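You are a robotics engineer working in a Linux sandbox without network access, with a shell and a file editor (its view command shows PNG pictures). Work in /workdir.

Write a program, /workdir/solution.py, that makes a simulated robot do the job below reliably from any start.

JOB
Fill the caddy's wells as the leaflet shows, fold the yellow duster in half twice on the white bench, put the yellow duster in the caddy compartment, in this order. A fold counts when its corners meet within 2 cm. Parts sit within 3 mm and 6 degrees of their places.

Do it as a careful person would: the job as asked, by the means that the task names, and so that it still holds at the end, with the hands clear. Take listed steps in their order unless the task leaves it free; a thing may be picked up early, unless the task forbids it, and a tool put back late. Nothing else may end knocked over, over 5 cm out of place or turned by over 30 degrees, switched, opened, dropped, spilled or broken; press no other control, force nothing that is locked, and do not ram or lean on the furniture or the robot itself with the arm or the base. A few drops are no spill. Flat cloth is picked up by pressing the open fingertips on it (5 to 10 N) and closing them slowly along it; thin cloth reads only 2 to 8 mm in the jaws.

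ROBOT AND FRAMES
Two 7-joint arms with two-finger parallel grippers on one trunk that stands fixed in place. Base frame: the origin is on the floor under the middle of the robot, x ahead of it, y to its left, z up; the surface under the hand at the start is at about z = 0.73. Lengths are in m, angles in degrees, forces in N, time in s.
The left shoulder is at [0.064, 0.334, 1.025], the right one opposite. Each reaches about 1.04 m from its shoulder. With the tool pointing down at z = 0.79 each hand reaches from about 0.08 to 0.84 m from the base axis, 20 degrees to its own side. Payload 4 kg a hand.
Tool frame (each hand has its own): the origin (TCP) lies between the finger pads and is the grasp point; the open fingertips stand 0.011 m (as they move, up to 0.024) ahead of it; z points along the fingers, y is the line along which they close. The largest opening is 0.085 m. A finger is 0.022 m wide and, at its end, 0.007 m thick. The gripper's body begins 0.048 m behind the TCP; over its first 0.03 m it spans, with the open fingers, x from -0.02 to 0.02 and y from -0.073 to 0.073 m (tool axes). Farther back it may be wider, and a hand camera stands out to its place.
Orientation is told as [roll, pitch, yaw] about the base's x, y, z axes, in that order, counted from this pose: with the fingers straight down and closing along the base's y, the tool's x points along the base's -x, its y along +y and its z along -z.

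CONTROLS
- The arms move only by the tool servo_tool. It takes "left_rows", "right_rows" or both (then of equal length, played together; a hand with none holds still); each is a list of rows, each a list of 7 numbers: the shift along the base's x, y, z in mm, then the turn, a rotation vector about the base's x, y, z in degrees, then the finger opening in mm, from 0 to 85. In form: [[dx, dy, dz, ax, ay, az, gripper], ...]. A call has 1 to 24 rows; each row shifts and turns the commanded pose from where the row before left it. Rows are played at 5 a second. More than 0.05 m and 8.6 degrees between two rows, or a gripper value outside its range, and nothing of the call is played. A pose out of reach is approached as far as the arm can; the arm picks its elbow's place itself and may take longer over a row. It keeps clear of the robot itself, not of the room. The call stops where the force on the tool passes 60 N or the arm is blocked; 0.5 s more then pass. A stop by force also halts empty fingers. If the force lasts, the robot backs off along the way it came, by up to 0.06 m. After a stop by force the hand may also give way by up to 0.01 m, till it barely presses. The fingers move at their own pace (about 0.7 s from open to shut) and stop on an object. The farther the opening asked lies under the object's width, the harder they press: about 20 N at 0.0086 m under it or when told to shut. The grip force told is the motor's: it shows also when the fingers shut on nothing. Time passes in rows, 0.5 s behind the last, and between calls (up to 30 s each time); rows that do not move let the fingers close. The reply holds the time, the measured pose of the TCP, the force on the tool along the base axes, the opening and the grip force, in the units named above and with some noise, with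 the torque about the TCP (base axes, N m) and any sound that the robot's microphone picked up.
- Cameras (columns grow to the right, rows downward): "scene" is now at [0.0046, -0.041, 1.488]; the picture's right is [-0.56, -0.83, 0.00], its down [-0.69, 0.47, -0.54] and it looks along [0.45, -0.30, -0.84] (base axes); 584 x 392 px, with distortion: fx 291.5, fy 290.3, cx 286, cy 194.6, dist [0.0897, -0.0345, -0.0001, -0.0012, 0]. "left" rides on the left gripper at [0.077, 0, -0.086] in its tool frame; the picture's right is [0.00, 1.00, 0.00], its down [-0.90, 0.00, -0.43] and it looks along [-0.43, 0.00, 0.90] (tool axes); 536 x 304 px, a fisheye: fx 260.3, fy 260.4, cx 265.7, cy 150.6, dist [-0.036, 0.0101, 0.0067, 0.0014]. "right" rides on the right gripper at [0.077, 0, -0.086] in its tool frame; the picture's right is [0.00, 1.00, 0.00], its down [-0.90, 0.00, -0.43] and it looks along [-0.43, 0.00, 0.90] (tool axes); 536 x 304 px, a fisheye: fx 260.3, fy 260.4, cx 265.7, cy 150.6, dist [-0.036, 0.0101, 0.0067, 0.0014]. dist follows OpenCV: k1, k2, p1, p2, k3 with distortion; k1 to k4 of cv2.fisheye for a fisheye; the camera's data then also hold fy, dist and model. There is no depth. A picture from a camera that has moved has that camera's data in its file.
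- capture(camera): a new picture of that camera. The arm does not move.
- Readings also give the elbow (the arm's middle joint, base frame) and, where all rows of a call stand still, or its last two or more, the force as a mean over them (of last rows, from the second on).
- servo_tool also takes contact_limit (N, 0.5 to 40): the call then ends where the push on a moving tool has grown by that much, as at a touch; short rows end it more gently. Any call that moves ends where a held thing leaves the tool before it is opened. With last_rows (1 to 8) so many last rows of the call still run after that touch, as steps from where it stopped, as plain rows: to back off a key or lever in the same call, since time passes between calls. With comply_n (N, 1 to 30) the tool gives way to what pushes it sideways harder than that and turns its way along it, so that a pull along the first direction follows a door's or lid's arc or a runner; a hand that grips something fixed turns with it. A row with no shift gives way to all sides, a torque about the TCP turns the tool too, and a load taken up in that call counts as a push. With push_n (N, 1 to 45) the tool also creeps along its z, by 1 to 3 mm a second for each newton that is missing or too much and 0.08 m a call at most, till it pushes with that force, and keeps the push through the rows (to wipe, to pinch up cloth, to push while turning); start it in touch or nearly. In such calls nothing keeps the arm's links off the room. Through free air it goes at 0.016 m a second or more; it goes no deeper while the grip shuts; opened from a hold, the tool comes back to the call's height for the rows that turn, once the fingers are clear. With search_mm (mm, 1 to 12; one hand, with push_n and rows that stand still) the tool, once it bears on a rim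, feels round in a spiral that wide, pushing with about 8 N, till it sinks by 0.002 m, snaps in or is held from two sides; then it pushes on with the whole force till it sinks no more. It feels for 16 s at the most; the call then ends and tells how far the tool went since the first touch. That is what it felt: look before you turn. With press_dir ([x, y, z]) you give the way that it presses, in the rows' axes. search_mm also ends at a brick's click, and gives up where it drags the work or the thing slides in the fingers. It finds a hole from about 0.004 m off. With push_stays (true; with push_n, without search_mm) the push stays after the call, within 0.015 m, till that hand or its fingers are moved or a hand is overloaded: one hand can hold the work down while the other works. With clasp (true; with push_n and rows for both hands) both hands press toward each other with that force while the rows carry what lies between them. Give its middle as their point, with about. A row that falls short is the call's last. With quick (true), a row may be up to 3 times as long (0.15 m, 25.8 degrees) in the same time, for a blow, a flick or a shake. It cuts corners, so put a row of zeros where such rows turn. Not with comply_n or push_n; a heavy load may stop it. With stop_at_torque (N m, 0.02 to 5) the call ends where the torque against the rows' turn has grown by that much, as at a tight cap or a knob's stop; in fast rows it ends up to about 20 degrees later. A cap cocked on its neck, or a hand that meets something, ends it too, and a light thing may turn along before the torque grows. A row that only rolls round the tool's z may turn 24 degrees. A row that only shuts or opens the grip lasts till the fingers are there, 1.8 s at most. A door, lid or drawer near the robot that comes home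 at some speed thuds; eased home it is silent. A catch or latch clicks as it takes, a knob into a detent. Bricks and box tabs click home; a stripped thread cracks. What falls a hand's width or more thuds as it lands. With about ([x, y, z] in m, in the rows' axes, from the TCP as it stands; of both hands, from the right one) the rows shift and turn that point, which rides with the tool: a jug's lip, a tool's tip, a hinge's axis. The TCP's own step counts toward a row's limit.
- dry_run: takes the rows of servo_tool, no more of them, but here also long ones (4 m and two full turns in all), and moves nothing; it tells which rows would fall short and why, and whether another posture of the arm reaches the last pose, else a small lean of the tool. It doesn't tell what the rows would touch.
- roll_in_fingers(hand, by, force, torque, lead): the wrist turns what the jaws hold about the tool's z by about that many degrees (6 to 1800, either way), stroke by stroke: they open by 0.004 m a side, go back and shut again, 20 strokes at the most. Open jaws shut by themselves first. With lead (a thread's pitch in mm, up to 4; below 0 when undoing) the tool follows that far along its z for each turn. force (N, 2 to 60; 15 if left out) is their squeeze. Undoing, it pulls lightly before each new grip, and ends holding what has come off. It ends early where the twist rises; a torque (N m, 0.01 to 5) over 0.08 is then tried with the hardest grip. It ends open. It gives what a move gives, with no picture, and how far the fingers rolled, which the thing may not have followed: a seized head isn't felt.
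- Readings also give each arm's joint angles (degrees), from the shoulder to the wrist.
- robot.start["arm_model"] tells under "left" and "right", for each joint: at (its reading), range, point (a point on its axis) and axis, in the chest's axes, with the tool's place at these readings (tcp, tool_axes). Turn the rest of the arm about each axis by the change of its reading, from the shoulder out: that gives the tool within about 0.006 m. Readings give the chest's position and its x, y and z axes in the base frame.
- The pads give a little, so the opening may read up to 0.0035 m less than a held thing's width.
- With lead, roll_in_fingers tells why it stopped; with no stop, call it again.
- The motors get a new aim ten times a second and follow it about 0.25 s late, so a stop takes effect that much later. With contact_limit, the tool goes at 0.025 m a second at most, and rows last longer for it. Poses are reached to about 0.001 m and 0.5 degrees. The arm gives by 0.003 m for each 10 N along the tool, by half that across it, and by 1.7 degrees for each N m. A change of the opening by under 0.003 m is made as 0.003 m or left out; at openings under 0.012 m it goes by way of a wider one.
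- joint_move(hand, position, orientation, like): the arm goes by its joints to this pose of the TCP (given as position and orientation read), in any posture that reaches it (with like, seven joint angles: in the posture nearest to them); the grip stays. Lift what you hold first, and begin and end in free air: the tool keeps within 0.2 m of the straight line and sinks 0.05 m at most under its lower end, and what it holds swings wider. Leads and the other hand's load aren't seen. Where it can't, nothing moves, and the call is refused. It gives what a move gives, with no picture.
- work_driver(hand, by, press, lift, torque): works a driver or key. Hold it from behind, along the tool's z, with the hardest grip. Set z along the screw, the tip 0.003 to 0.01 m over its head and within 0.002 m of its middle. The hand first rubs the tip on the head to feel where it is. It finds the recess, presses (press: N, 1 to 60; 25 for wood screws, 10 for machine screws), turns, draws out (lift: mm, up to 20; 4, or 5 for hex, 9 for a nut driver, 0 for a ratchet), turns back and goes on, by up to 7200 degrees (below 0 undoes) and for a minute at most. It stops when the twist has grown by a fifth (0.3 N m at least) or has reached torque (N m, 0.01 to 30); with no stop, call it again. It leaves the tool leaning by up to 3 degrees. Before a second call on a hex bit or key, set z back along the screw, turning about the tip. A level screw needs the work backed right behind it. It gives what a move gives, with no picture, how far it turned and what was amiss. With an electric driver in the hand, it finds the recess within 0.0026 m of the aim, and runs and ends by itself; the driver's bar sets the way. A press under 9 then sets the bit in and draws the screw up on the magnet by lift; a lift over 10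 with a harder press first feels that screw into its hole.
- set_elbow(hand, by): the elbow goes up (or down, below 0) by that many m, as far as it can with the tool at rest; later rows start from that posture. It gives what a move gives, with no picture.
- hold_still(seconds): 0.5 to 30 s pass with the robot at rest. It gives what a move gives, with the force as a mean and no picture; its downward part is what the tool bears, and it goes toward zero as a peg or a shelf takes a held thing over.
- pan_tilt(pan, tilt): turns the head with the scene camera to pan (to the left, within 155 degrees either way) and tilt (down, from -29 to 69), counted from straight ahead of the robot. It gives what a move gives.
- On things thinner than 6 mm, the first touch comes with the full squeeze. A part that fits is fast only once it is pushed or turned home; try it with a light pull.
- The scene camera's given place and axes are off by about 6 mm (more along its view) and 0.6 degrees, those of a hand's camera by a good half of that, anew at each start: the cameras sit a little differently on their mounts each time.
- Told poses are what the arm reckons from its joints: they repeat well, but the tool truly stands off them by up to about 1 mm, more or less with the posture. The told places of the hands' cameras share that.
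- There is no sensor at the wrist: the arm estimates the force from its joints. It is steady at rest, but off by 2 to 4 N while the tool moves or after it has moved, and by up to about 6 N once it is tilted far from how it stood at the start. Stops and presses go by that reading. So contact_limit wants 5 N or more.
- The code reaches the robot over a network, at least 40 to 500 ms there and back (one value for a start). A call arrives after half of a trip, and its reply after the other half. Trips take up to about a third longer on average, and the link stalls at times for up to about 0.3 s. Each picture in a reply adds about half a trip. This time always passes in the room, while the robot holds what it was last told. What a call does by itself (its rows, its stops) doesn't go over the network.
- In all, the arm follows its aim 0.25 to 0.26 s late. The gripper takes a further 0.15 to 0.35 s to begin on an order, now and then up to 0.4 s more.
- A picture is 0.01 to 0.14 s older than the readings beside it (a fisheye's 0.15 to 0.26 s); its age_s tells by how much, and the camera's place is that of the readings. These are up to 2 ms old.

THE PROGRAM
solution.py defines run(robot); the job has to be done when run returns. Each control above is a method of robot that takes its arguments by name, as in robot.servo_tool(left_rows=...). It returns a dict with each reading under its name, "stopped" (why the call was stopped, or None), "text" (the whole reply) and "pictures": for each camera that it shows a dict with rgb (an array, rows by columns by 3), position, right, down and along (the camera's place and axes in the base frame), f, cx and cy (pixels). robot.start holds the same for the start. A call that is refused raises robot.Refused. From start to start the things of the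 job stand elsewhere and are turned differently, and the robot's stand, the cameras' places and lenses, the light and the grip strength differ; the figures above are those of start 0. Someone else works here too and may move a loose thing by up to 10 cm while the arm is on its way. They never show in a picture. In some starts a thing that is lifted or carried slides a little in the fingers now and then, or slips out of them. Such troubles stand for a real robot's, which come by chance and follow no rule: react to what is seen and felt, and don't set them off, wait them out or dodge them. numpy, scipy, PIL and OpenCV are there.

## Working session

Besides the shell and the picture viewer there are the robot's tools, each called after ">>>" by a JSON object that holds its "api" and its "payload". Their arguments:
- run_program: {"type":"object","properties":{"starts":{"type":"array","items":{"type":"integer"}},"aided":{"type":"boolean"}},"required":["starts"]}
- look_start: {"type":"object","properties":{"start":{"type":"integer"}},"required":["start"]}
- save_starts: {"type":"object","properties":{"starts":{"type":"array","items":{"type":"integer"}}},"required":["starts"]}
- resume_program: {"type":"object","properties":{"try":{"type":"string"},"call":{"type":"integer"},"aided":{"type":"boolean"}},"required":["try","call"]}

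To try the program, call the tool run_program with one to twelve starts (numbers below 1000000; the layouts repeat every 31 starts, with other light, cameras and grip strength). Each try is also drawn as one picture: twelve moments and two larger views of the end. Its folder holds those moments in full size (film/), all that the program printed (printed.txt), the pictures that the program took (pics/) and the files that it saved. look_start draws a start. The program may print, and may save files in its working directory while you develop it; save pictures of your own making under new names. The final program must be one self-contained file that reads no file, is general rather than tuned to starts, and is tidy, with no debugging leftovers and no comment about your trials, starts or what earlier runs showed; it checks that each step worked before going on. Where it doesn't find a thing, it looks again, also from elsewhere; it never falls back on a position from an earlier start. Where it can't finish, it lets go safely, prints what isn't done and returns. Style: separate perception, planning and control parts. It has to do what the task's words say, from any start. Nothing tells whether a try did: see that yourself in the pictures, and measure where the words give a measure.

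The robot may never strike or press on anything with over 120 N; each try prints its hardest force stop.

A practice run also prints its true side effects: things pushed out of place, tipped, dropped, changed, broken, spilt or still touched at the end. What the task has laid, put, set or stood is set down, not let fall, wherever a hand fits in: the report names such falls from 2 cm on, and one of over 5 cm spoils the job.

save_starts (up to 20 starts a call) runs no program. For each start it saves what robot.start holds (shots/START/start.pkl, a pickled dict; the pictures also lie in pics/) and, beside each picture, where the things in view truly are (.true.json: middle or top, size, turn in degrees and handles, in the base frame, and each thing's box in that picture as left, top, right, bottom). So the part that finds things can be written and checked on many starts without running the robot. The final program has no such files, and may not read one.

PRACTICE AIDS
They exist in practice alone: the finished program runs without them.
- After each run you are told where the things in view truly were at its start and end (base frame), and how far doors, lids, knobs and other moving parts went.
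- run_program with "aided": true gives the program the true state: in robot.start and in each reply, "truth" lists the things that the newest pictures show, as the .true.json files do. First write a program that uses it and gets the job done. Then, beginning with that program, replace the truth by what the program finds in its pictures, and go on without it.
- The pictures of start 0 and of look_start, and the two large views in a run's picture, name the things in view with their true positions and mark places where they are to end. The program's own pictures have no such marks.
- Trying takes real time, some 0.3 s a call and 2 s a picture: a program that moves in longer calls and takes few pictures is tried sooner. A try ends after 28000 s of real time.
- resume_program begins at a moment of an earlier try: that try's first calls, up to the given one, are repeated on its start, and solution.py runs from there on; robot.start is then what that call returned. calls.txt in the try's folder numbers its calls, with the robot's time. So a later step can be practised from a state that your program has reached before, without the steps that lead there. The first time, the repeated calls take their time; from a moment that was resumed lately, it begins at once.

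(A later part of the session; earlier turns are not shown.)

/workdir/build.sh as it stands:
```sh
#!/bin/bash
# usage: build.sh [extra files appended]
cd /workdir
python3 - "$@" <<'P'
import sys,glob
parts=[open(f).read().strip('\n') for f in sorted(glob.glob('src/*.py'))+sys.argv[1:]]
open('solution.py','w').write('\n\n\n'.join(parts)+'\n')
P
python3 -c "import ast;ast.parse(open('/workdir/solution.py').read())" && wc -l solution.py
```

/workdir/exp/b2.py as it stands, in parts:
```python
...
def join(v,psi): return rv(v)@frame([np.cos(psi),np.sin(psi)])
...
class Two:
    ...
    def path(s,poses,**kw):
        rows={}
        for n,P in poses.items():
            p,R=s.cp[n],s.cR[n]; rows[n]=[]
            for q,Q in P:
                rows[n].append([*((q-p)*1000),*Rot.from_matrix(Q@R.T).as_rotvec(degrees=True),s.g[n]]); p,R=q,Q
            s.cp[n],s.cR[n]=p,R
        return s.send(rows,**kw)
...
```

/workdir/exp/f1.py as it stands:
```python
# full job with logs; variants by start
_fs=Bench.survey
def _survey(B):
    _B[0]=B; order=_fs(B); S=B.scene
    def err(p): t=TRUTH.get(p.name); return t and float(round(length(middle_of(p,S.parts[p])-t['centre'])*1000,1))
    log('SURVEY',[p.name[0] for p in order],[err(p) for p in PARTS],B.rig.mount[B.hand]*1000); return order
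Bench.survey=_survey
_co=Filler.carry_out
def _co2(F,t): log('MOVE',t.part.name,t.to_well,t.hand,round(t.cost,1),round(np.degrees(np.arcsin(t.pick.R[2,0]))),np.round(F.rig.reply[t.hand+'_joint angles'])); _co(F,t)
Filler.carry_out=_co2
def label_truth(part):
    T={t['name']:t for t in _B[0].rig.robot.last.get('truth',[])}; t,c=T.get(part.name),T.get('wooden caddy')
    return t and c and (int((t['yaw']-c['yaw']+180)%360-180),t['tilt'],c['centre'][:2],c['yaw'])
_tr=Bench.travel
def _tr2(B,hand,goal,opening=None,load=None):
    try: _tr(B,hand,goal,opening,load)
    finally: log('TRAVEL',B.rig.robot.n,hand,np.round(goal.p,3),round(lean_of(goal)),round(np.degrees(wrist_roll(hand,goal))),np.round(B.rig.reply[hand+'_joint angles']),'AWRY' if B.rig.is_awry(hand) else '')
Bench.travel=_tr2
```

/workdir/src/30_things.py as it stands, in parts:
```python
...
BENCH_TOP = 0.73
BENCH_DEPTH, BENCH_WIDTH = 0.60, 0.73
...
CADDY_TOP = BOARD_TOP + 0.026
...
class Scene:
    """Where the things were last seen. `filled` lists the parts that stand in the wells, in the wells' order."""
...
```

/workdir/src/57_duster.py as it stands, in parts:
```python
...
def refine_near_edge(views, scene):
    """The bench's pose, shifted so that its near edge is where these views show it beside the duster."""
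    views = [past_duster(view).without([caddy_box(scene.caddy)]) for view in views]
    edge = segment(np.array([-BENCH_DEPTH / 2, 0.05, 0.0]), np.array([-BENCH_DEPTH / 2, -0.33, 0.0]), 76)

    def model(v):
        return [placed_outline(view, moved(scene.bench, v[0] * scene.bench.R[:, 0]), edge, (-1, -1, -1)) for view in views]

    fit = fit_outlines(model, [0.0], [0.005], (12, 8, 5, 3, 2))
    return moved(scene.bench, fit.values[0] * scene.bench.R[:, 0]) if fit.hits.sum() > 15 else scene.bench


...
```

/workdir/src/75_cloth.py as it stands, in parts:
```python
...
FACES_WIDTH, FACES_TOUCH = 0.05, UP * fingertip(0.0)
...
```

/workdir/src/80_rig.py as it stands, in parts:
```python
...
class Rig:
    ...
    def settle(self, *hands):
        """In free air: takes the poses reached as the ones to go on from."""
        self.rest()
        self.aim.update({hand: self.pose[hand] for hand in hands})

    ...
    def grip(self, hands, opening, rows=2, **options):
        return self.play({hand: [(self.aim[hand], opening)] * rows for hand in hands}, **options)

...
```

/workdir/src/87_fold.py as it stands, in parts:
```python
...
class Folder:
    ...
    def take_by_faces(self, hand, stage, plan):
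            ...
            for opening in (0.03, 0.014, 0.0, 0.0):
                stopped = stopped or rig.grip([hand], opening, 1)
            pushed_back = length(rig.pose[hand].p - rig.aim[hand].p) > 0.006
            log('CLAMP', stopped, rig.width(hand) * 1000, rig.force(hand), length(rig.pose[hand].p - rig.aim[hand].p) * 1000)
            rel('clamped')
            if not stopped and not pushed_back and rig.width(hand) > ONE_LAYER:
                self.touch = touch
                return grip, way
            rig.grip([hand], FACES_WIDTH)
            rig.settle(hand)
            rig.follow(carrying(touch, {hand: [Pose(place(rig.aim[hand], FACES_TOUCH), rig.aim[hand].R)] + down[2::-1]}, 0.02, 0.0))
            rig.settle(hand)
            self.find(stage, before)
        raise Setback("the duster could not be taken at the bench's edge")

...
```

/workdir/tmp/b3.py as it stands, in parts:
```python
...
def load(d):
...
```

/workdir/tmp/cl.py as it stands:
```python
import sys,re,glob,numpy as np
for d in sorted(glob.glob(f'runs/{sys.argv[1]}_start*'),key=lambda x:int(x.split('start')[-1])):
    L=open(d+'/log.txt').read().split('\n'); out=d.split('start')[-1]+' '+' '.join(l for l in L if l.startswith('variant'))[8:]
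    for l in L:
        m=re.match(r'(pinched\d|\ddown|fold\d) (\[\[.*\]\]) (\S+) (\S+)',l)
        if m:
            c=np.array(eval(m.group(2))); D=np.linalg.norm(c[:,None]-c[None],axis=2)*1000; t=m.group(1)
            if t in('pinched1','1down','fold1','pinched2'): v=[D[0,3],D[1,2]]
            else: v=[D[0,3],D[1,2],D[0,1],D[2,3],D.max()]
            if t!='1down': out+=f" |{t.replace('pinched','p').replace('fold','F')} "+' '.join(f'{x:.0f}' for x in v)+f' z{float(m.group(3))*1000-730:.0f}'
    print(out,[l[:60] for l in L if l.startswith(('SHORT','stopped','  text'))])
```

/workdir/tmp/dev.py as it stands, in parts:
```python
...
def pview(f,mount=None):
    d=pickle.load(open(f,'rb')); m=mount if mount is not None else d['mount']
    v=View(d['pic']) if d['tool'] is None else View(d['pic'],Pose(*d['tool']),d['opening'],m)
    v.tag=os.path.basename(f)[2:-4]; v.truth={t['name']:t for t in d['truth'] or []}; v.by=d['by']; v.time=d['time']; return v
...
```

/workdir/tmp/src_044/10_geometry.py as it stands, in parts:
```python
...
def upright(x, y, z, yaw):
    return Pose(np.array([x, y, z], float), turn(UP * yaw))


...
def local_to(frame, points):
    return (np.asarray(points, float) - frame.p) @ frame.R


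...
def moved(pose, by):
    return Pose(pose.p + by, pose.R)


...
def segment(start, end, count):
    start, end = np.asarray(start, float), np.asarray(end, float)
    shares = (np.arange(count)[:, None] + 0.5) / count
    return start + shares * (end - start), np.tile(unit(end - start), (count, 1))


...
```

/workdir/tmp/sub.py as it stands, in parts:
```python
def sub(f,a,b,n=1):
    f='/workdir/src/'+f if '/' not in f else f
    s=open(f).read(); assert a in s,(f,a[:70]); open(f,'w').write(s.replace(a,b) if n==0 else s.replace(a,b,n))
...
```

```bash
cd /workdir; cat > tmp/e.py <<'E'
from sub import *
sub('src/87_fold.py','''            rig.grip([hand], FACES_WIDTH)
            rig.settle(hand)
''','''            rig.grip([hand], FACES_WIDTH)
''')
sub('src/57_duster.py','''segment(np.array([-BENCH_DEPTH / 2, 0.05, 0.0]), np.array([-BENCH_DEPTH / 2, -0.33, 0.0]), 76)''','''segment([-BENCH_DEPTH / 2, 0.05, 0.0], [-BENCH_DEPTH / 2, -0.33, 0.0], 76)''')
E
PYTHONPATH=tmp python3 tmp/e.py
cat > tmp/b5.py <<'E'
from dev import *
for d in sorted(sum([[os.path.basename(x) for x in glob.glob('runs/%s_*'%r)] for r in sys.argv[1:]],[])):
    fs=sorted(glob.glob(f'runs/{d}/v_*.pkl')); T={}; groups=[]; 
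    for f in fs:
        x=pickle.load(open(f,'rb')); T.update({t['name']:t for t in x['truth'] or []})
        if 'find' in x['by'] and 'rel' not in x['by']:
            n=int(os.path.basename(f)[2:5])
            if groups and n-groups[-1][-1][0]<=5: groups[-1].append((n,f))
            else: groups.append([(n,f)])
    B=T['white bench']; tb=upright(*B['top'][:2],BENCH_TOP,np.radians(B['yaw']+90)); c=T['wooden caddy']; caddy=upright(*c['centre'][:2],CADDY_TOP,np.radians(c['yaw']+90))
    out=[]
    for k,g in enumerate(groups):
        M=[pview(f) for _,f in g]
        S=Scene(moved(tb,tb.R[:,0]*(0.011 if k%2 else -0.008)),caddy,None); o=[]
        for n in range(1,len(M)+1):
            S.bench=refine_near_edge(M[:n],S); o.append('%.1f'%(local_to(tb,S.bench.p)[0]*1000))
        out.append(' '.join(o))
    print(d,' | '.join(out),flush=True)
E
PYTHONPATH=tmp:$PYTHONPATH python3 tmp/b5.py 049 050 053; cat tmp/smoke.py | head -40
```

```text
049_start603 2.5 2.6 2.6 2.6 1.6 1.5 | 1.7 1.6 | 1.3 1.2 | 1.6 | 1.5 | 11.0
049_start612 1.8 1.8 1.6 1.6 2.2 2.5 | 2.4 | 2.3 2.3 | 2.5 | 2.9 | 11.0
049_start617 -0.5 -0.5 3.9 4.0 1.2 1.3 | 1.2 1.1 | 1.4 1.4 | 1.9 | 1.6 | 1.7 | -8.0
049_start618 1.9 1.9 1.8 1.7 1.4 1.3 | 1.2 | 1.3 1.4 | 1.5 | 1.2 | 1.1
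049_start619 1.8 1.7 | 2.0 | 2.0 | 1.8 | 3.0 | -0.7
049_start620 1.4 1.4 | 1.0 | 1.3 1.4 | 1.4 | 1.4 | 0.5
049_start621 -0.7 -0.6 | 0.0 -0.0 | 0.6 0.7 | 0.4 | 0.9 | 11.0
049_start622 13.9 13.9 13.9 13.9 13.9 13.9 | 1.2 1.1 | 1.5 | 2.0 | -8.0
049_start623 5.5 5.6 5.8 5.8 5.8 1.3 | 1.2 1.1 | 1.4 1.4 | 1.3 | 1.4 | 11.0
049_start624 6.0 6.1 6.1 6.1 6.1 1.9 | 2.4 2.3 | 2.1 2.2 | 2.2 | 1.4 | 11.0
050_start612 1.4 1.4 1.0 1.0 1.8 2.4 | 2.3 | 2.2 2.3 | 2.5 | 2.4 | 11.0
050_start625 4.1 4.2 4.2 4.2 4.1 0.8 | 1.0 0.9 | 0.7 0.6 | 0.7 0.6 0.7 | 0.7 | 0.9 | 1.4
050_start626 
050_start627 3.8 3.9 3.9 3.9 3.9 0.9 | 0.6 0.5 | 0.9 0.9 | 1.1 | 1.2 | 11.0
050_start628 -1.2 -1.2 -1.2 -1.2 -1.2 2.1 | 2.2 2.1 | 2.3 | 2.2 | 1.0
050_start629 1.8 | 2.0 | 1.8
050_start630 2.4 2.4 2.4 2.4 2.1 1.4 | 1.3 | 1.1 | 1.0 | 1.1 | 11.0
050_start643 7.4 7.5 7.4 7.4 7.4 1.8 | 1.7 1.6 | 1.6 | 1.6 | -8.0
050_start644 0.5 0.5 0.8 0.8 1.7 1.9 | 2.1 | 1.5 1.8 | 2.1 | 2.2 | 11.0
050_start646 0.8 0.9 | 1.4 | 1.0 1.0 | 1.4 | 1.5 | 11.0
050_start647 0.7 0.8 | 1.2 1.1 | -0.1 | 11.0 0.4 | 0.7 | -0.2 | 2.4
050_start652 1.1 1.4 | 1.2 1.0 | 0.8 1.1 | 11.0 1.6 | 1.0 | 1.8 | 0.3 | 11.0
053_start612 1.6 1.7 1.4 1.4 2.1 2.6 | 2.3 2.2 | 2.2 2.3 | 2.6 | 2.5 | 11.0
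053_start626 1.1 1.2 | 1.5 1.5 | 0.8 0.9 | 1.5 | 2.3 | 11.0
053_start656 -1.9 -1.9 -1.9 -1.9 1.3 1.4 | 1.3 1.5 | 1.5 1.5 | 1.6 1.5 | 1.5 | 1.9 | 1.1
053_start660 0.5 | 0.1 | 0.9 | 0.6 0.7 | 0.6 | 0.5 | 1.4
053_start662 5.2 5.3 5.3 5.3 5.3 1.4 | 0.3 0.2 | 1.4 1.5 | 1.9 1.8 | 1.3 | 1.9 | -8.0
053_start663 0.2 0.1 | 0.3 0.1 | 0.3 0.4 | 11.0 0.3 | 0.7 | 1.6 | -1.2
053_start664 0.7 0.7 0.7 0.7 0.7 0.6 | 1.1 | 0.7 0.8 | 0.7 0.6 | 0.9 | 0.8 | 1.2
053_start666 1.0 1.1 | 0.8 1.0 | 1.2 1.1 | 1.0 0.9 | 1.0 1.0 | 0.9 | 0.4 | 1.4
053_start667 -0.7 -0.6 -0.6 -0.6 0.4 0.6 | 0.4 0.4 | 0.6 0.5 | 1.3 1.2
053_start669 -0.0 -0.0 0.0 0.0 2.2 2.2 | 1.7 1.7 | 1.5 1.5 | 1.4 | 2.6 | -0.1
053_start670 2.6 2.7 4.6 4.6 2.5 2.5 | 2.6 2.5 | 1.5 1.6 | 2.1 2.1 | 2.2 | 2.2
053_start671 0.5 0.5 | 0.5 0.4 | 0.9 0.9 | 0.7 0.8 | 0.9 | 0.8 | -8.0
from plan import *
import dev,fake
dev.log=lambda *a:None; dev.rel=lambda *a:print(a[0],end=' '); dev.MM=lambda p:0; dev.past_duster=lambda v:v; dev.corner_near=lambda v,s,g,d:g+0.003
class Fk(fake.Fake):
    def servo_tool(s,**a):
        o=super().servo_tool(**a)
        for h in HANDS: o[h+'_gripper_width']=max(o[h+'_gripper_width'],0.004)
        return o
for s in map(int,sys.argv[1:]):
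    B=Bench(Fk(s)); B.scene=sc=truth_scene(s); sc.filled=list(PARTS); sc.move_caddy(sc.caddy); B.calibrated=set(HANDS); F=Folder(B); ys=strip_middle(sc,-0.125)+.056; n={HALVED:0,QUARTERED:0,FLAT:0,STOWED:0}
    def find(stage,near):
        B.use('right'); B.look_over(near,BENCH_TOP,(-0.035,0,.2)); n[stage]+=1
        c={HALVED:[-.17,ys-.04,0]}.get(stage) if n[stage]<2 else None
        c=local_to(sc.bench,near)*[1,1,0] if c is None else c
        F.sheet=Sheet(place(sc.bench,DIAGONALS*[stage.depth/2,stage.width/2,0]+c),np.ones(4,bool),None)
    F.find=find; F.glance=lambda *a:None; dev.flanks=lambda *a:np.zeros(2); B.rig.look=lambda c:None; B.follow_caddy=lambda v:0.0
    F.fold_once(); F.fold_again(); F.stow(); print(s,round(B.rig.reply['time']))
```

```bash
cd /workdir; sed -i "s/and 'rel' not in x\['by'\]/and 'rel' not in x['by'] and 'calibrate' not in x['by']/" tmp/b5.py; PYTHONPATH=tmp:$PYTHONPATH python3 tmp/b5.py 045 046 048 049 | cut -c1-150; sed -i 's/^dev.log=lambda \*a:None;/dev.log=lambda *a:None; dev.refine_near_edge=lambda v,s:s.bench;/' tmp/smoke.py; PYTHONPATH=tmp:$PYTHONPATH python3 tmp/smoke.py 0 14; ./build.sh exp/dbg.py exp/cl.py exp/f1.py
```

```text
045_start435 1.5 1.4 | 1.3 1.5 | 2.7 2.8 | 11.0 1.4 | 1.5 | 2.8 | -0.4
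045_start436 1.6 1.4 | 1.5 | 1.6 | 2.3 | 0.0
045_start439 1.9 1.9 | 2.3 2.1 | 1.1 1.1 | 1.8 | 1.8 | 1.5
045_start440 
045_start441 1.8 1.8 | 2.1 2.2 | 2.1 2.0 | 2.0 | 1.9 | 11.0
045_start447 
045_start450 0.6 0.7 | 0.7 | 1.3 1.2 | 1.7 | 1.2 | 0.6
045_start453 0.1 0.1 | 0.0 0.1 | 0.7 0.6 | 0.6 | 0.5 | 11.0
045_start454 1.3 1.4 | 1.4 1.4 | 1.0 1.0 | 1.5 1.4 | 1.3 | 1.6 | -8.0
045_start460 
045_start461 -0.1 -0.1 | 0.4 | 0.2 0.4 | 0.1 | 0.4 | 1.3
045_start462 0.5 0.5 | 0.3 0.5 | 0.8 0.9 | 1.1 | 1.0 | 1.0 | -8.0
046_start440 
046_start447 
046_start460 
046_start502 
046_start505 
046_start507 
046_start509 
046_start510 
046_start512 
046_start516 
048_start603 1.5 1.5 | 1.6 1.6
048_start612 2.8 2.8 | 2.4 | 2.6 | 2.9 | 1.4
048_start613 1.1 1.0 | 1.1 | 0.9 0.9 | 1.3 | 1.3 | 11.0
048_start614 0.6 0.6 | 1.1 1.2 | 0.7 | 1.4 | 0.8 | 0.3 | 1.6
048_start615 2.0 2.1 | 2.3 | 2.4 2.3 | 2.2 | 2.1 | 11.0
048_start616 1.6 1.7 | 1.6 1.6 | 1.3 1.4 | 1.4 1.4 | 1.2 | 1.5 | 1.1
049_start603 1.3 1.3 | 1.7 1.6 | 1.3 1.2 | 1.6 | 1.5 | 11.0
049_start612 2.8 2.9 | 2.4 | 2.3 2.3 | 2.5 | 2.9 | 11.0
049_start617 1.3 1.3 | 1.2 1.1 | 1.4 1.4 | 1.9 | 1.6 | 1.7 | -8.0
049_start618 1.1 1.1 | 1.2 | 1.3 1.4 | 1.5 | 1.2 | 1.1
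049_start619 1.8 1.7 | 2.0 | 2.0 | 1.8 | 3.0 | -0.7
049_start620 1.4 1.4 | 1.0 | 1.3 1.4 | 1.4 | 1.4 | 0.5
049_start621 -0.7 -0.6 | 0.0 -0.0 | 0.6 0.7 | 0.4 | 0.9 | 11.0
049_start622 1.6 1.7 | 1.2 1.1 | 1.5 | 2.0 | -8.0
049_start623 1.2 1.3 | 1.2 1.1 | 1.4 1.4 | 1.3 | 1.4 | 11.0
049_start624 1.9 1.9 | 2.4 2.3 | 2.1 2.2 | 2.2 | 1.4 | 11.0
dragged flat pinched fold1 swung dragged low clamped arch laid2 fold2 twisted low clamped hang3 laid end 0 197
dragged flat pinched fold1 swung dragged low clamped arch laid2 fold2 twisted low clamped hang3 laid end 14 196
2906 solution.py
```

>>> {"api": "run_program", "payload": {"starts": [667,670,682,683,684,685,686,689,690,692,696,699], "aided": true}}

```text
start 667: the program ran to its end; ended at 927 s after 552 calls; force stops 0; side effects: none; picture: runs/054_start667/film.png
truly, at the start (base frame, m): wooden caddy middle [0.482, 0.051, 0.752], turned -49.0 degrees; green wax pot middle [0.592, 0.264, 0.761], turned -133.0 degrees; orange polish bottle middle [0.727, 0.129, 0.777], turned 131.0 degrees; blue polish bottle middle [0.514, 0.272, 0.777], turned 147.0 degrees; white swab tube middle [0.588, 0.335, 0.743], turned -45.0 degrees; red buffing brush middle [0.613, 0.168, 0.775], turned 152.0 degrees; yellow duster middle [0.756, -0.168, 0.73], its own corners [[0.573, -0.18, 0.731], [0.76, -0.346, 0.731], [0.929, -0.159, 0.731], [0.743, 0.006, 0.731]], 100% lying open; white bench top [0.724, 0.049, 0.73], turned -45.0 degrees; caddy compartment top [0.463, 0.034, 0.745], turned -49.0 degrees; polishing project board middle [0.53, 0.11, 0.734], turned -45.0 degrees; polishing kit leaflet middle [0.836, 0.204, 0.863], turned -45.0 degrees; door lever middle [0.573, 0.66, 1.021], turned to -0.0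 degrees (shut 0.0, open 40.0)
truly, at the end (base frame, m): wooden caddy middle [0.482, 0.05, 0.752], turned -49.0 degrees; green wax pot middle [0.492, 0.179, 0.769], turned -49.0 degrees; orange polish bottle middle [0.526, 0.14, 0.785], turned -48.0 degrees; blue polish bottle middle [0.558, 0.103, 0.785], turned -48.0 degrees; white swab tube middle [0.587, 0.07, 0.781], turned -50.0 degrees; red buffing brush middle [0.615, 0.038, 0.783], turned 152.0 degrees; yellow duster middle [0.463, 0.021, 0.751], its own corners [[0.458, -0.069, 0.747], [0.462, -0.059, 0.747], [0.46, -0.055, 0.746], [0.46, -0.058, 0.749]], 27% lying open; white bench top [0.724, 0.049, 0.73], turned -45.0 degrees; caddy compartment top [0.463, 0.033, 0.745], turned -49.0 degrees; door middle [0.369, 0.864, 0.999], turned to 0.0 degrees (shut 0.0, open 100.0); door lever middle [0.573, 0.66, 1.021], turned to -0.0 degrees (shut 0.0, open 40.0)
truly, parts that move: door lever turns from 0 (shut) to 40 (open) degrees: -0 at the start, -0 to -0 on the way, -0 at the end; door turns from 0 (shut) to 100 (open) degrees: 0 at the start, 0 to 0 on the way, 0 at the end
Done.

start 670: the program ran to its end; ended at 299 s after 228 calls; force stops 0; side effects: fine polish on the floor; picture: runs/054_start670/film.png
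truly, at the start (base frame, m): wooden caddy middle [0.511, -0.021, 0.752], turned 147.0 degrees; green wax pot middle [0.523, 0.328, 0.752], turned 32.0 degrees; orange polish bottle middle [0.632, 0.134, 0.777], turned -131.0 degrees; blue polish bottle middle [0.45, 0.202, 0.777], turned 92.0 degrees; white swab tube middle [0.557, 0.286, 0.764], turned 134.0 degrees; red buffing brush middle [0.759, 0.035, 0.766], turned -139.0 degrees; yellow duster middle [0.723, -0.131, 0.73], its own corners [[0.54, -0.129, 0.731], [0.713, -0.308, 0.731], [0.897, -0.135, 0.731], [0.723, 0.045, 0.731]], 100% lying open; white bench top [0.689, 0.014, 0.73], turned -45.0 degrees; caddy compartment top [0.526, 0.001, 0.745], turned 147.0 degrees; polishing project board middle [0.494, 0.074, 0.734], turned -45.0 degrees; light switch rocker middle [0.766, 0.342, 1.193], turned to 7.0 degrees (shut -7.0, open 7.0); polishing kit leaflet middle [0.801, 0.169, 0.863], turned -45.0 degrees; door lever middle [0.538, 0.625, 1.021], turned to -0.0 degrees (shut 0.0, open 40.0)
truly, at the end (base frame, m): wooden caddy middle [0.511, -0.02, 0.752], turned 147.0 degrees; green wax pot middle [0.536, -0.147, 0.769], turned 147.0 degrees; orange polish bottle middle [0.492, -0.117, 0.785], turned 148.0 degrees; blue polish bottle middle [0.324, -0.078, 0.015], turned -179.0 degrees; white swab tube middle [0.557, 0.286, 0.764], turned 134.0 degrees; red buffing brush middle [0.759, 0.035, 0.766], turned -139.0 degrees; yellow duster middle [0.723, -0.131, 0.73], its own corners [[0.54, -0.129, 0.731], [0.713, -0.308, 0.731], [0.897, -0.135, 0.731], [0.723, 0.045, 0.731]], 100% lying open; white bench top [0.689, 0.014, 0.73], turned -45.0 degrees; caddy compartment top [0.526, 0.002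, 0.745], turned 147.0 degrees; door lever middle [0.538, 0.625, 1.021], turned to -0.0 degrees (shut 0.0, open 40.0); polishing project board middle [0.494, 0.074, 0.734], turned -45.0 degrees; light switch rocker middle [0.766, 0.342, 1.193], turned to 7.0 degrees (shut -7.0, open 7.0); door middle [0.334, 0.829, 0.999], turned to 0.0 degrees (shut 0.0, open 100.0)
truly, parts that move: light switch rocker turns from -7 (shut) to 7 (open) degrees: 7 at the start, 7 to 7 on the way, 7 at the end; door lever turns from 0 (shut) to 40 (open) degrees: -0 at the start, -0 to -0 on the way, -0 at the end; door turns from 0 (shut) to 100 (open) degrees: 0 at the start, 0 to 0 on the way, 0 at the end
blue polish bottle: the left hand did not get there: stopped in row 17 (left hand): the held thing left the tool; the commanded pose is now the measured one
Stopped: not found: blue polish bottle
Not done: fill the caddy's wells; fold the duster in half; fold it in half again; put it in the compartment

start 682: the program ran to its end; ended at 698 s after 486 calls; force stops 0; side effects: none; picture: runs/054_start682/film.png
truly, at the start (base frame, m): wooden caddy middle [0.359, -0.197, 0.752], turned -90.0 degrees; green wax pot middle [0.449, -0.031, 0.752], turned -7.0 degrees; orange polish bottle middle [0.666, -0.066, 0.768], turned 56.0 degrees; blue polish bottle middle [0.438, -0.352, 0.768], turned -85.0 degrees; white swab tube middle [0.556, -0.043, 0.764], turned -9.0 degrees; red buffing brush middle [0.605, -0.05, 0.766], turned -137.0 degrees; yellow duster middle [0.425, -0.558, 0.73], its own corners [[0.308, -0.417, 0.731], [0.284, -0.665, 0.731], [0.535, -0.692, 0.731], [0.559, -0.444, 0.731]], 100% lying open; white bench top [0.497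, -0.377, 0.73], turned -90.0 degrees; caddy compartment top [0.333, -0.197, 0.745], turned -90.0 degrees; door middle [0.822, 0.45, 0.999], turned to 0.0 degrees (shut 0.0, open 100.0); primer can middle [0.717, -0.677, 0.809], turned -105.0 degrees; polishing kit leaflet middle [0.686, -0.347, 0.863], turned -90.0 degrees; silicone tub middle [0.697, -0.857, 0.78], turned -76.0 degrees; door lever middle [0.822, 0.161, 1.021], turned to -0.0 degrees (shut 0.0, open 40.0)
truly, at the end (base frame, m): wooden caddy middle [0.359, -0.197, 0.752], turned -90.0 degrees; green wax pot middle [0.452, -0.107, 0.769], turned -89.0 degrees; orange polish bottle middle [0.451, -0.16, 0.785], turned -90.0 degrees; blue polish bottle middle [0.451, -0.207, 0.785], turned -90.0 degrees; white swab tube middle [0.452, -0.251, 0.781], turned -91.0 degrees; red buffing brush middle [0.451, -0.293, 0.783], turned -128.0 degrees; yellow duster middle [0.325, -0.211, 0.752], its own corners [[0.265, -0.276, 0.747], [0.273, -0.273, 0.746], [0.282, -0.274, 0.746], [0.272, -0.267, 0.748]], 26% lying open; white bench top [0.497, -0.377, 0.73], turned -90.0 degrees; caddy compartment top [0.333, -0.197, 0.745], turned -90.0 degrees
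truly, parts that move: door turns from 0 (shut) to 100 (open) degrees: 0 at the start, 0 to 0 on the way, 0 at the end; door lever turns from 0 (shut) to 40 (open) degrees: -0 at the start, -0 to -0 on the way, -0 at the end; light switch rocker turns from -7 (shut) to 7 (open) degrees: 7 at the start, 7 to 7 on the way, 7 at the end
Done.

start 683: the program ran to its end; ended at 944 s after 488 calls; force stops 0; side effects: none; picture: runs/054_start683/film.png
truly, at the start (base frame, m): wooden caddy middle [0.352, -0.287, 0.752], turned 88.0 degrees; green wax pot middle [0.541, -0.376, 0.752], turned 41.0 degrees; orange polish bottle middle [0.411, -0.096, 0.777], turned -179.0 degrees; blue polish bottle middle [0.642, -0.033, 0.768], turned 83.0 degrees; white swab tube middle [0.521, -0.048, 0.764], turned -32.0 degrees; red buffing brush middle [0.354, -0.093, 0.775], turned -44.0 degrees; yellow duster middle [0.419, -0.504, 0.73], its own corners [[0.291, -0.373, 0.731], [0.286, -0.622, 0.731], [0.539, -0.629, 0.731], [0.543, -0.38, 0.73]], 100% lying open; white bench top [0.497, -0.377, 0.73], turned -90.0 degrees; caddy compartment top [0.378, -0.288, 0.745], turned 88.0 degrees; polishing project board middle [0.385, -0.198, 0.734], turned -88.0 degrees; polishing kit leaflet middle [0.686, -0.347, 0.863], turned -90.0 degrees
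truly, at the end (base frame, m): wooden caddy middle [0.352, -0.288, 0.752], turned 88.0 degrees; green wax pot middle [0.258, -0.374, 0.769], turned 88.0 degrees; orange polish bottle middle [0.259, -0.322, 0.785], turned 89.0 degrees; blue polish bottle middle [0.261, -0.275, 0.785], turned 89.0 degrees; white swab tube middle [0.262, -0.231, 0.781], turned 85.0 degrees; red buffing brush middle [0.263, -0.188, 0.783], turned -35.0 degrees; yellow duster middle [0.382, -0.301, 0.75], its own corners [[0.322, -0.366, 0.748], [0.328, -0.36, 0.747], [0.331, -0.358, 0.746], [0.327, -0.357, 0.749]], 27% lying open; white bench top [0.497, -0.377, 0.73], turned -90.0 degrees; caddy compartment top [0.378, -0.288, 0.745], turned 88.0 degrees
truly, parts that move: light switch rocker turns from -7 (shut) to 7 (open) degrees: 7 at the start, 7 to 7 on the way, 7 at the end; door lever turns from 0 (shut) to 40 (open) degrees: -0 at the start, -0 to -0 on the way, -0 at the end
Done.

start 684: the program ran to its end; ended at 721 s after 496 calls; force stops 0; side effects: none; picture: runs/054_start684/film.png
truly, at the start (base frame, m): wooden caddy middle [0.429, 0.079, 0.752], turned -45.0 degrees; green wax pot middle [0.595, 0.13, 0.761], turned 44.0 degrees; orange polish bottle middle [0.691, 0.091, 0.769], turned 111.0 degrees; blue polish bottle middle [0.387, 0.252, 0.768], turned -53.0 degrees; white swab tube middle [0.528, 0.381, 0.764], turned 61.0 degrees; red buffing brush middle [0.641, 0.055, 0.766], turned 117.0 degrees; yellow duster middle [0.687, -0.095, 0.73], its own corners [[0.504, -0.093, 0.731], [0.678, -0.273, 0.731], [0.861, -0.099, 0.731], [0.688, 0.08, 0.73]], 100% lying open; white bench top [0.653, 0.049, 0.73], turned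 -45.0 degrees; caddy compartment top [0.41, 0.061, 0.745], turned -45.0 degrees; light switch rocker middle [0.731, 0.377, 1.193], turned to 7.0 degrees (shut -7.0, open 7.0); polishing project board middle [0.459, 0.11, 0.734], turned -45.0 degrees; door lever middle [0.503, 0.66, 1.021], turned to -0.0 degrees (shut 0.0, open 40.0); polishing kit leaflet middle [0.766, 0.204, 0.863], turned -45.0 degrees
truly, at the end (base frame, m): wooden caddy middle [0.429, 0.079, 0.752], turned -45.0 degrees; green wax pot middle [0.429, 0.207, 0.769], turned -45.0 degrees; orange polish bottle middle [0.467, 0.17, 0.785], turned -45.0 degrees; blue polish bottle middle [0.501, 0.137, 0.785], turned -44.0 degrees; white swab tube middle [0.532, 0.106, 0.781], turned -45.0 degrees; red buffing brush middle [0.562, 0.076, 0.783], turned 127.0 degrees; yellow duster middle [0.416, 0.046, 0.751], its own corners [[0.419, -0.04, 0.747], [0.424, -0.037, 0.747], [0.421, -0.032, 0.746], [0.421, -0.031, 0.748]], 28% lying open; white bench top [0.653, 0.049, 0.73], turned -45.0 degrees; caddy compartment top [0.41, 0.06, 0.745], turned -45.0 degrees; door lever middle [0.503, 0.66, 1.021], turned to -0.0 degrees (shut 0.0, open 40.0); polishing project board middle [0.459, 0.109, 0.734], turned -45.0 degrees; light switch rocker middle [0.731, 0.377, 1.193], turned to 7.0 degrees (shut -7.0, open 7.0)
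truly, parts that move: light switch rocker turns from -7 (shut) to 7 (open) degrees: 7 at the start, 7 to 7 on the way, 7 at the end; door lever turns from 0 (shut) to 40 (open) degrees: -0 at the start, -0 to -0 on the way, -0 at the end
Done.

start 685: the program ran to its end; ended at 798 s after 495 calls; force stops 0; side effects: none; picture: runs/054_start685/film.png
truly, at the start (base frame, m): wooden caddy middle [0.499, 0.15, 0.752], turned -45.0 degrees; green wax pot middle [0.642, 0.446, 0.752], turned -157.0 degrees; orange polish bottle middle [0.726, 0.141, 0.768], turned 148.0 degrees; blue polish bottle middle [0.539, 0.412, 0.768], turned 24.0 degrees; white swab tube middle [0.697, 0.222, 0.773], turned -71.0 degrees; red buffing brush middle [0.6, 0.298, 0.775], turned -128.0 degrees; yellow duster middle [0.758, -0.025, 0.73], its own corners [[0.575, -0.023, 0.731], [0.749, -0.202, 0.731], [0.932, -0.029, 0.731], [0.758, 0.151, 0.731]], 100% lying open; white bench top [0.724, 0.12, 0.73], turned -45.0 degrees; caddy compartment top [0.481, 0.132, 0.745], turned -45.0 degrees; polishing project board middle [0.53, 0.18, 0.734], turned -45.0 degrees; polishing kit leaflet middle [0.836, 0.275, 0.863], turned -45.0 degrees; door lever middle [0.573, 0.731, 1.021], turned to -0.0 degrees (shut 0.0, open 40.0)
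truly, at the end (base frame, m): wooden caddy middle [0.499, 0.15, 0.752], turned -45.0 degrees; green wax pot middle [0.501, 0.279, 0.769], turned -45.0 degrees; orange polish bottle middle [0.537, 0.242, 0.785], turned -45.0 degrees; blue polish bottle middle [0.572, 0.208, 0.785], turned -46.0 degrees; white swab tube middle [0.602, 0.177, 0.781], turned -46.0 degrees; red buffing brush middle [0.633, 0.147, 0.783], turned -138.0 degrees; yellow duster middle [0.483, 0.116, 0.75], its own corners [[0.491, 0.029, 0.747], [0.489, 0.033, 0.746], [0.491, 0.036, 0.746], [0.489, 0.04, 0.749]], 27% lying open; white bench top [0.724, 0.12, 0.73], turned -45.0 degrees; caddy compartment top [0.481, 0.132, 0.745], turned -45.0 degrees; door middle [0.369, 0.935, 0.999], turned to 0.0 degrees (shut 0.0, open 100.0); door lever middle [0.573, 0.731, 1.021], turned to -0.0 degrees (shut 0.0, open 40.0)
truly, parts that move: door lever turns from 0 (shut) to 40 (open) degrees: -0 at the start, -0 to -0 on the way, -0 at the end; door turns from 0 (shut) to 100 (open) degrees: 0 at the start, 0 to 0 on the way, 0 at the end
Done.

start 686: the program ran to its end; ended at 756 s after 492 calls; force stops 0; side effects: none; picture: runs/054_start686/film.png
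truly, at the start (base frame, m): wooden caddy middle [0.402, 0.099, 0.752], turned -47.0 degrees; green wax pot middle [0.474, 0.287, 0.761], turned 168.0 degrees; orange polish bottle middle [0.576, 0.362, 0.768], turned 54.0 degrees; blue polish bottle middle [0.533, -0.033, 0.768], turned -109.0 degrees; white swab tube middle [0.602, 0.152, 0.773], turned 136.0 degrees; red buffing brush middle [0.519, 0.195, 0.775], turned -70.0 degrees; yellow duster middle [0.732, -0.155, 0.73], its own corners [[0.554, -0.114, 0.731], [0.685, -0.326, 0.731], [0.901, -0.195, 0.731], [0.769, 0.017, 0.731]], 100% lying open; white bench top [0.653, 0.049, 0.73], turned -45.0 degrees; caddy compartment top [0.383, 0.081, 0.745], turned -47.0 degrees; polishing project board middle [0.434, 0.128, 0.734], turned -47.0 degrees; door lever middle [0.503, 0.66, 1.021], turned to -0.0 degrees (shut 0.0, open 40.0); polishing kit leaflet middle [0.766, 0.204, 0.863], turned -45.0 degrees
truly, at the end (base frame, m): wooden caddy middle [0.402, 0.099, 0.752], turned -47.0 degrees; green wax pot middle [0.407, 0.227, 0.769], turned -46.0 degrees; orange polish bottle middle [0.443, 0.19, 0.785], turned -48.0 degrees; blue polish bottle middle [0.475, 0.154, 0.785], turned -49.0 degrees; white swab tube middle [0.506, 0.122, 0.781], turned -47.0 degrees; red buffing brush middle [0.535, 0.091, 0.783], turned -7.0 degrees; yellow duster middle [0.388, 0.067, 0.75], its own corners [[0.391, -0.021, 0.747], [0.393, -0.016, 0.746], [0.393, -0.012, 0.746], [0.391, -0.01, 0.749]], 26% lying open; white bench top [0.653, 0.049, 0.73], turned -45.0 degrees; caddy compartment top [0.383, 0.081, 0.745], turned -47.0 degrees; door lever middle [0.503, 0.66, 1.021], turned to -0.0 degrees (shut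 0.0, open 40.0); polishing project board middle [0.434, 0.128, 0.734], turned -47.0 degrees
truly, parts that move: door lever turns from 0 (shut) to 40 (open) degrees: -0 at the start, -0 to -0 on the way, -0 at the end; light switch rocker turns from -7 (shut) to 7 (open) degrees: 7 at the start, 7 to 7 on the way, 7 at the end
Done.

start 689: the program ran to its end; ended at 714 s after 440 calls; force stops 0; side effects: none; picture: runs/054_start689/film.png
truly, at the start (base frame, m): wooden caddy middle [0.445, 0.058, 0.752], turned -44.0 degrees; green wax pot middle [0.743, 0.022, 0.753], turned -23.0 degrees; orange polish bottle middle [0.685, 0.061, 0.768], turned -157.0 degrees; blue polish bottle middle [0.476, 0.245, 0.777], turned -67.0 degrees; white swab tube middle [0.607, 0.146, 0.773], turned -44.0 degrees; red buffing brush middle [0.582, 0.331, 0.766], turned -157.0 degrees; yellow duster middle [0.723, -0.131, 0.73], its own corners [[0.54, -0.129, 0.731], [0.713, -0.308, 0.731], [0.897, -0.135, 0.731], [0.723, 0.045, 0.73]], 100% lying open; white bench top [0.689, 0.014, 0.73], turned -45.0 degrees; caddy compartment top [0.427, 0.04, 0.745], turned -44.0 degrees; polishing project board middle [0.474, 0.09, 0.734], turned -44.0 degrees; light switch rocker middle [0.766, 0.342, 1.193], turned to 7.0 degrees (shut -7.0, open 7.0); polishing kit leaflet middle [0.801, 0.169, 0.863], turned -45.0 degrees; door lever middle [0.538, 0.625, 1.021], turned to -0.0 degrees (shut 0.0, open 40.0)
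truly, at the end (base frame, m): wooden caddy middle [0.445, 0.059, 0.752], turned -44.0 degrees; green wax pot middle [0.443, 0.187, 0.769], turned -44.0 degrees; orange polish bottle middle [0.481, 0.152, 0.785], turned -43.0 degrees; blue polish bottle middle [0.516, 0.118, 0.785], turned -44.0 degrees; white swab tube middle [0.548, 0.087, 0.781], turned -42.0 degrees; red buffing brush middle [0.578, 0.059, 0.783], turned 52.0 degrees; yellow duster middle [0.432, 0.027, 0.75], its own corners [[0.438, -0.059, 0.747], [0.442, -0.056, 0.747], [0.439, -0.053, 0.746], [0.438, -0.049, 0.748]], 27% lying open; white bench top [0.689, 0.014, 0.73], turned -45.0 degrees; caddy compartment top [0.427, 0.04, 0.745], turned -44.0 degrees; door lever middle [0.538, 0.625, 1.021], turned to -0.0 degrees (shut 0.0, open 40.0); polishing project board middle [0.475, 0.09, 0.734], turned -44.0 degrees; light switch rocker middle [0.766, 0.342, 1.193], turned to 7.0 degrees (shut -7.0, open 7.0); door middle [0.334, 0.829, 0.999], turned to 0.0 degrees (shut 0.0, open 100.0)
truly, parts that move: light switch rocker turns from -7 (shut) to 7 (open) degrees: 7 at the start, 7 to 7 on the way, 7 at the end; door lever turns from 0 (shut) to 40 (open) degrees: -0 at the start, -0 to -0 on the way, -0 at the end; door turns from 0 (shut) to 100 (open) degrees: 0 at the start, 0 to 0 on the way, 0 at the end
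Done.

start 690: the program ran to its end; ended at 742 s after 466 calls; force stops 0; side effects: none; picture: runs/054_start690/film.png
truly, at the start (base frame, m): wooden caddy middle [0.442, 0.046, 0.752], turned -43.0 degrees; green wax pot middle [0.493, 0.245, 0.761], turned 19.0 degrees; orange polish bottle middle [0.665, 0.098, 0.777], turned -71.0 degrees; blue polish bottle middle [0.572, 0.162, 0.777], turned 158.0 degrees; white swab tube middle [0.482, 0.335, 0.764], turned 97.0 degrees; red buffing brush middle [0.431, 0.304, 0.766], turned -33.0 degrees; yellow duster middle [0.684, -0.133, 0.73], its own corners [[0.501, -0.131, 0.731], [0.674, -0.31, 0.731], [0.857, -0.137, 0.731], [0.684, 0.041, 0.731]], 100% lying open; white bench top [0.653, 0.049, 0.73], turned -45.0 degrees; caddy compartment top [0.424, 0.027, 0.745], turned -43.0 degrees; polishing project board middle [0.471, 0.077, 0.734], turned -43.0 degrees; polishing kit leaflet middle [0.766, 0.204, 0.863], turned -45.0 degrees; door lever middle [0.503, 0.66, 1.021], turned to -0.0 degrees (shut 0.0, open 40.0)
truly, at the end (base frame, m): wooden caddy middle [0.442, 0.046, 0.752], turned -43.0 degrees; green wax pot middle [0.439, 0.175, 0.769], turned -44.0 degrees; orange polish bottle middle [0.477, 0.138, 0.785], turned -43.0 degrees; blue polish bottle middle [0.512, 0.106, 0.785], turned -43.0 degrees; white swab tube middle [0.544, 0.076, 0.781], turned -43.0 degrees; red buffing brush middle [0.575, 0.047, 0.783], turned -43.0 degrees; yellow duster middle [0.428, 0.014, 0.75], its own corners [[0.435, -0.071, 0.748], [0.435, -0.068, 0.747], [0.434, -0.064, 0.746], [0.436, -0.063, 0.749]], 26% lying open; white bench top [0.653, 0.049, 0.73], turned -45.0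 degrees; caddy compartment top [0.424, 0.027, 0.745], turned -43.0 degrees; door lever middle [0.503, 0.66, 1.021], turned to -0.0 degrees (shut 0.0, open 40.0); light switch rocker middle [0.731, 0.377, 1.193], turned to 7.0 degrees (shut -7.0, open 7.0); polishing project board middle [0.471, 0.077, 0.734], turned -43.0 degrees
truly, parts that move: door lever turns from 0 (shut) to 40 (open) degrees: -0 at the start, -0 to -0 on the way, -0 at the end; light switch rocker turns from -7 (shut) to 7 (open) degrees: 7 at the start, 7 to 7 on the way, 7 at the end
Done.

start 692: the program ran to its end; ended at 841 s after 527 calls; force stops 0; side effects: none; picture: runs/054_start692/film.png
truly, at the start (base frame, m): wooden caddy middle [0.483, 0.09, 0.752], turned 137.0 degrees; green wax pot middle [0.581, 0.247, 0.761], turned 18.0 degrees; orange polish bottle middle [0.729, 0.122, 0.768], turned -156.0 degrees; blue polish bottle middle [0.477, 0.358, 0.768], turned -59.0 degrees; white swab tube middle [0.554, 0.303, 0.773], turned 163.0 degrees; red buffing brush middle [0.559, 0.419, 0.766], turned 62.0 degrees; yellow duster middle [0.732, -0.137, 0.73], its own corners [[0.549, -0.132, 0.731], [0.719, -0.314, 0.731], [0.905, -0.144, 0.731], [0.735, 0.038, 0.731]], 100% lying open; white bench top [0.689, 0.085, 0.73], turned -45.0 degrees; caddy compartment top [0.501, 0.109, 0.745], turned 137.0 degrees; polishing project board middle [0.494, 0.145, 0.734], turned -45.0 degrees; light switch rocker middle [0.766, 0.413, 1.193], turned to 7.0 degrees (shut -7.0, open 7.0); polishing kit leaflet middle [0.801, 0.239, 0.863], turned -45.0 degrees; door lever middle [0.538, 0.695, 1.021], turned to -0.0 degrees (shut 0.0, open 40.0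)
truly, at the end (base frame, m): wooden caddy middle [0.483, 0.09, 0.752], turned 137.0 degrees; green wax pot middle [0.487, -0.04, 0.769], turned 137.0 degrees; orange polish bottle middle [0.449, -0.004, 0.785], turned 137.0 degrees; blue polish bottle middle [0.414, 0.029, 0.785], turned 137.0 degrees; white swab tube middle [0.381, 0.058, 0.781], turned 137.0 degrees; red buffing brush middle [0.35, 0.087, 0.783], turned 11.0 degrees; yellow duster middle [0.511, 0.105, 0.751], its own corners [[0.517, 0.018, 0.747], [0.516, 0.023, 0.746], [0.515, 0.027, 0.746], [0.516, 0.026, 0.749]], 26% lying open; white bench top [0.689, 0.085, 0.73], turned -45.0 degrees; caddy compartment top [0.501, 0.109, 0.745], turned 137.0 degrees; door middle [0.334, 0.899, 0.999], turned to 0.0 degrees (shut 0.0, open 100.0); door lever middle [0.538, 0.695, 1.021], turned to -0.0 degrees (shut 0.0, open 40.0)
truly, parts that move: light switch rocker turns from -7 (shut) to 7 (open) degrees: 7 at the start, 7 to 7 on the way, 7 at the end; door lever turns from 0 (shut) to 40 (open) degrees: -0 at the start, -0 to -0 on the way, -0 at the end; door turns from 0 (shut) to 100 (open) degrees: 0 at the start, 0 to 0 on the way, 0 at the end
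green wax pot: it is not where it was seen
Done.

start 696: the program ran to its end; ended at 1013 s after 534 calls; force stops 0; side effects: none; picture: runs/054_start696/film.png
truly, at the start (base frame, m): wooden caddy middle [0.464, -0.027, 0.752], turned -45.0 degrees; green wax pot middle [0.597, 0.112, 0.761], turned -34.0 degrees; orange polish bottle middle [0.683, -0.034, 0.768], turned 83.0 degrees; blue polish bottle middle [0.527, 0.183, 0.777], turned 82.0 degrees; white swab tube middle [0.579, 0.247, 0.764], turned -76.0 degrees; red buffing brush middle [0.423, 0.187, 0.766], turned -2.0 degrees; yellow duster middle [0.735, -0.222, 0.73], its own corners [[0.552, -0.226, 0.731], [0.731, -0.399, 0.731], [0.908, -0.22, 0.731], [0.729, -0.048, 0.731]], 100% lying open; white bench top [0.689, -0.057, 0.73], turned -45.0 degrees; caddy compartment top [0.445, -0.045, 0.745], turned -45.0 degrees; polishing project board middle [0.494, 0.004, 0.734], turned -45.0 degrees; door lever middle [0.538, 0.554, 1.021], turned to -0.0 degrees (shut 0.0, open 40.0)
truly, at the end (base frame, m): wooden caddy middle [0.464, -0.028, 0.752], turned -45.0 degrees; green wax pot middle [0.465, 0.101, 0.769], turned -45.0 degrees; orange polish bottle middle [0.502, 0.063, 0.785], turned -44.0 degrees; blue polish bottle middle [0.536, 0.03, 0.785], turned -45.0 degrees; white swab tube middle [0.567, -0.001, 0.781], turned -44.0 degrees; red buffing brush middle [0.597, -0.031, 0.783], turned -81.0 degrees; yellow duster middle [0.449, -0.058, 0.75], its own corners [[0.452, -0.144, 0.747], [0.458, -0.141, 0.747], [0.455, -0.137, 0.746], [0.454, -0.133, 0.749]], 27% lying open; white bench top [0.689, -0.057, 0.73], turned -45.0 degrees; caddy compartment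 top [0.445, -0.046, 0.745], turned -45.0 degrees; door lever middle [0.538, 0.554, 1.021], turned to -0.0 degrees (shut 0.0, open 40.0); polishing project board middle [0.494, 0.003, 0.734], turned -45.0 degrees
truly, parts that move: door lever turns from 0 (shut) to 40 (open) degrees: -0 at the start, -0 to -0 on the way, -0 at the end; door turns from 0 (shut) to 100 (open) degrees: 0 at the start, 0 to 0 on the way, 0 at the end; light switch rocker turns from -7 (shut) to 7 (open) degrees: 7 at the start, 7 to 7 on the way, 7 at the end
red buffing brush: the left hand did not get there: stopped in row 13 (left hand): the held thing left the tool; the commanded pose is now the measured one
Done.

start 699: the program ran to its end; ended at 828 s after 536 calls; force stops 0; side effects: none; picture: runs/054_start699/film.png
truly, at the start (base frame, m): wooden caddy middle [0.36, -0.212, 0.752], turned -87.0 degrees; green wax pot middle [0.618, -0.078, 0.752], turned -157.0 degrees; orange polish bottle middle [0.535, -0.207, 0.777], turned -8.0 degrees; blue polish bottle middle [0.492, -0.389, 0.769], turned -126.0 degrees; white swab tube middle [0.529, -0.287, 0.773], turned 81.0 degrees; red buffing brush middle [0.532, -0.101, 0.775], turned -159.0 degrees; yellow duster middle [0.419, -0.504, 0.73], its own corners [[0.291, -0.373, 0.731], [0.286, -0.622, 0.731], [0.539, -0.629, 0.731], [0.543, -0.38, 0.731]], 100% lying open; white bench top [0.497, -0.377, 0.73], turned -90.0 degrees; caddy compartment top [0.334, -0.213, 0.745], turned -87.0 degrees; polishing project board middle [0.403, -0.21, 0.734], turned -87.0 degrees; primer can middle [0.717, -0.677, 0.809], turned -105.0 degrees; polishing kit leaflet middle [0.686, -0.347, 0.863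], turned -90.0 degrees; door lever middle [0.822, 0.161, 1.021], turned to -0.0 degrees (shut 0.0, open 40.0)
truly, at the end (base frame, m): wooden caddy middle [0.359, -0.212, 0.752], turned -87.0 degrees; green wax pot middle [0.447, -0.117, 0.769], turned -86.0 degrees; orange polish bottle middle [0.449, -0.17, 0.785], turned -87.0 degrees; blue polish bottle middle [0.451, -0.218, 0.785], turned -87.0 degrees; white swab tube middle [0.454, -0.262, 0.781], turned -88.0 degrees; red buffing brush middle [0.456, -0.304, 0.783], turned -166.0 degrees; yellow duster middle [0.328, -0.228, 0.75], its own corners [[0.273, -0.295, 0.748], [0.278, -0.293, 0.747], [0.279, -0.291, 0.746], [0.28, -0.287, 0.749]], 26% lying open; white bench top [0.497, -0.377, 0.73], turned -90.0 degrees; caddy compartment top [0.334, -0.213, 0.745], turned -87.0 degrees
truly, parts that move: door lever turns from 0 (shut) to 40 (open) degrees: -0 at the start, -0 to -0 on the way, -0 at the end
Done.
```

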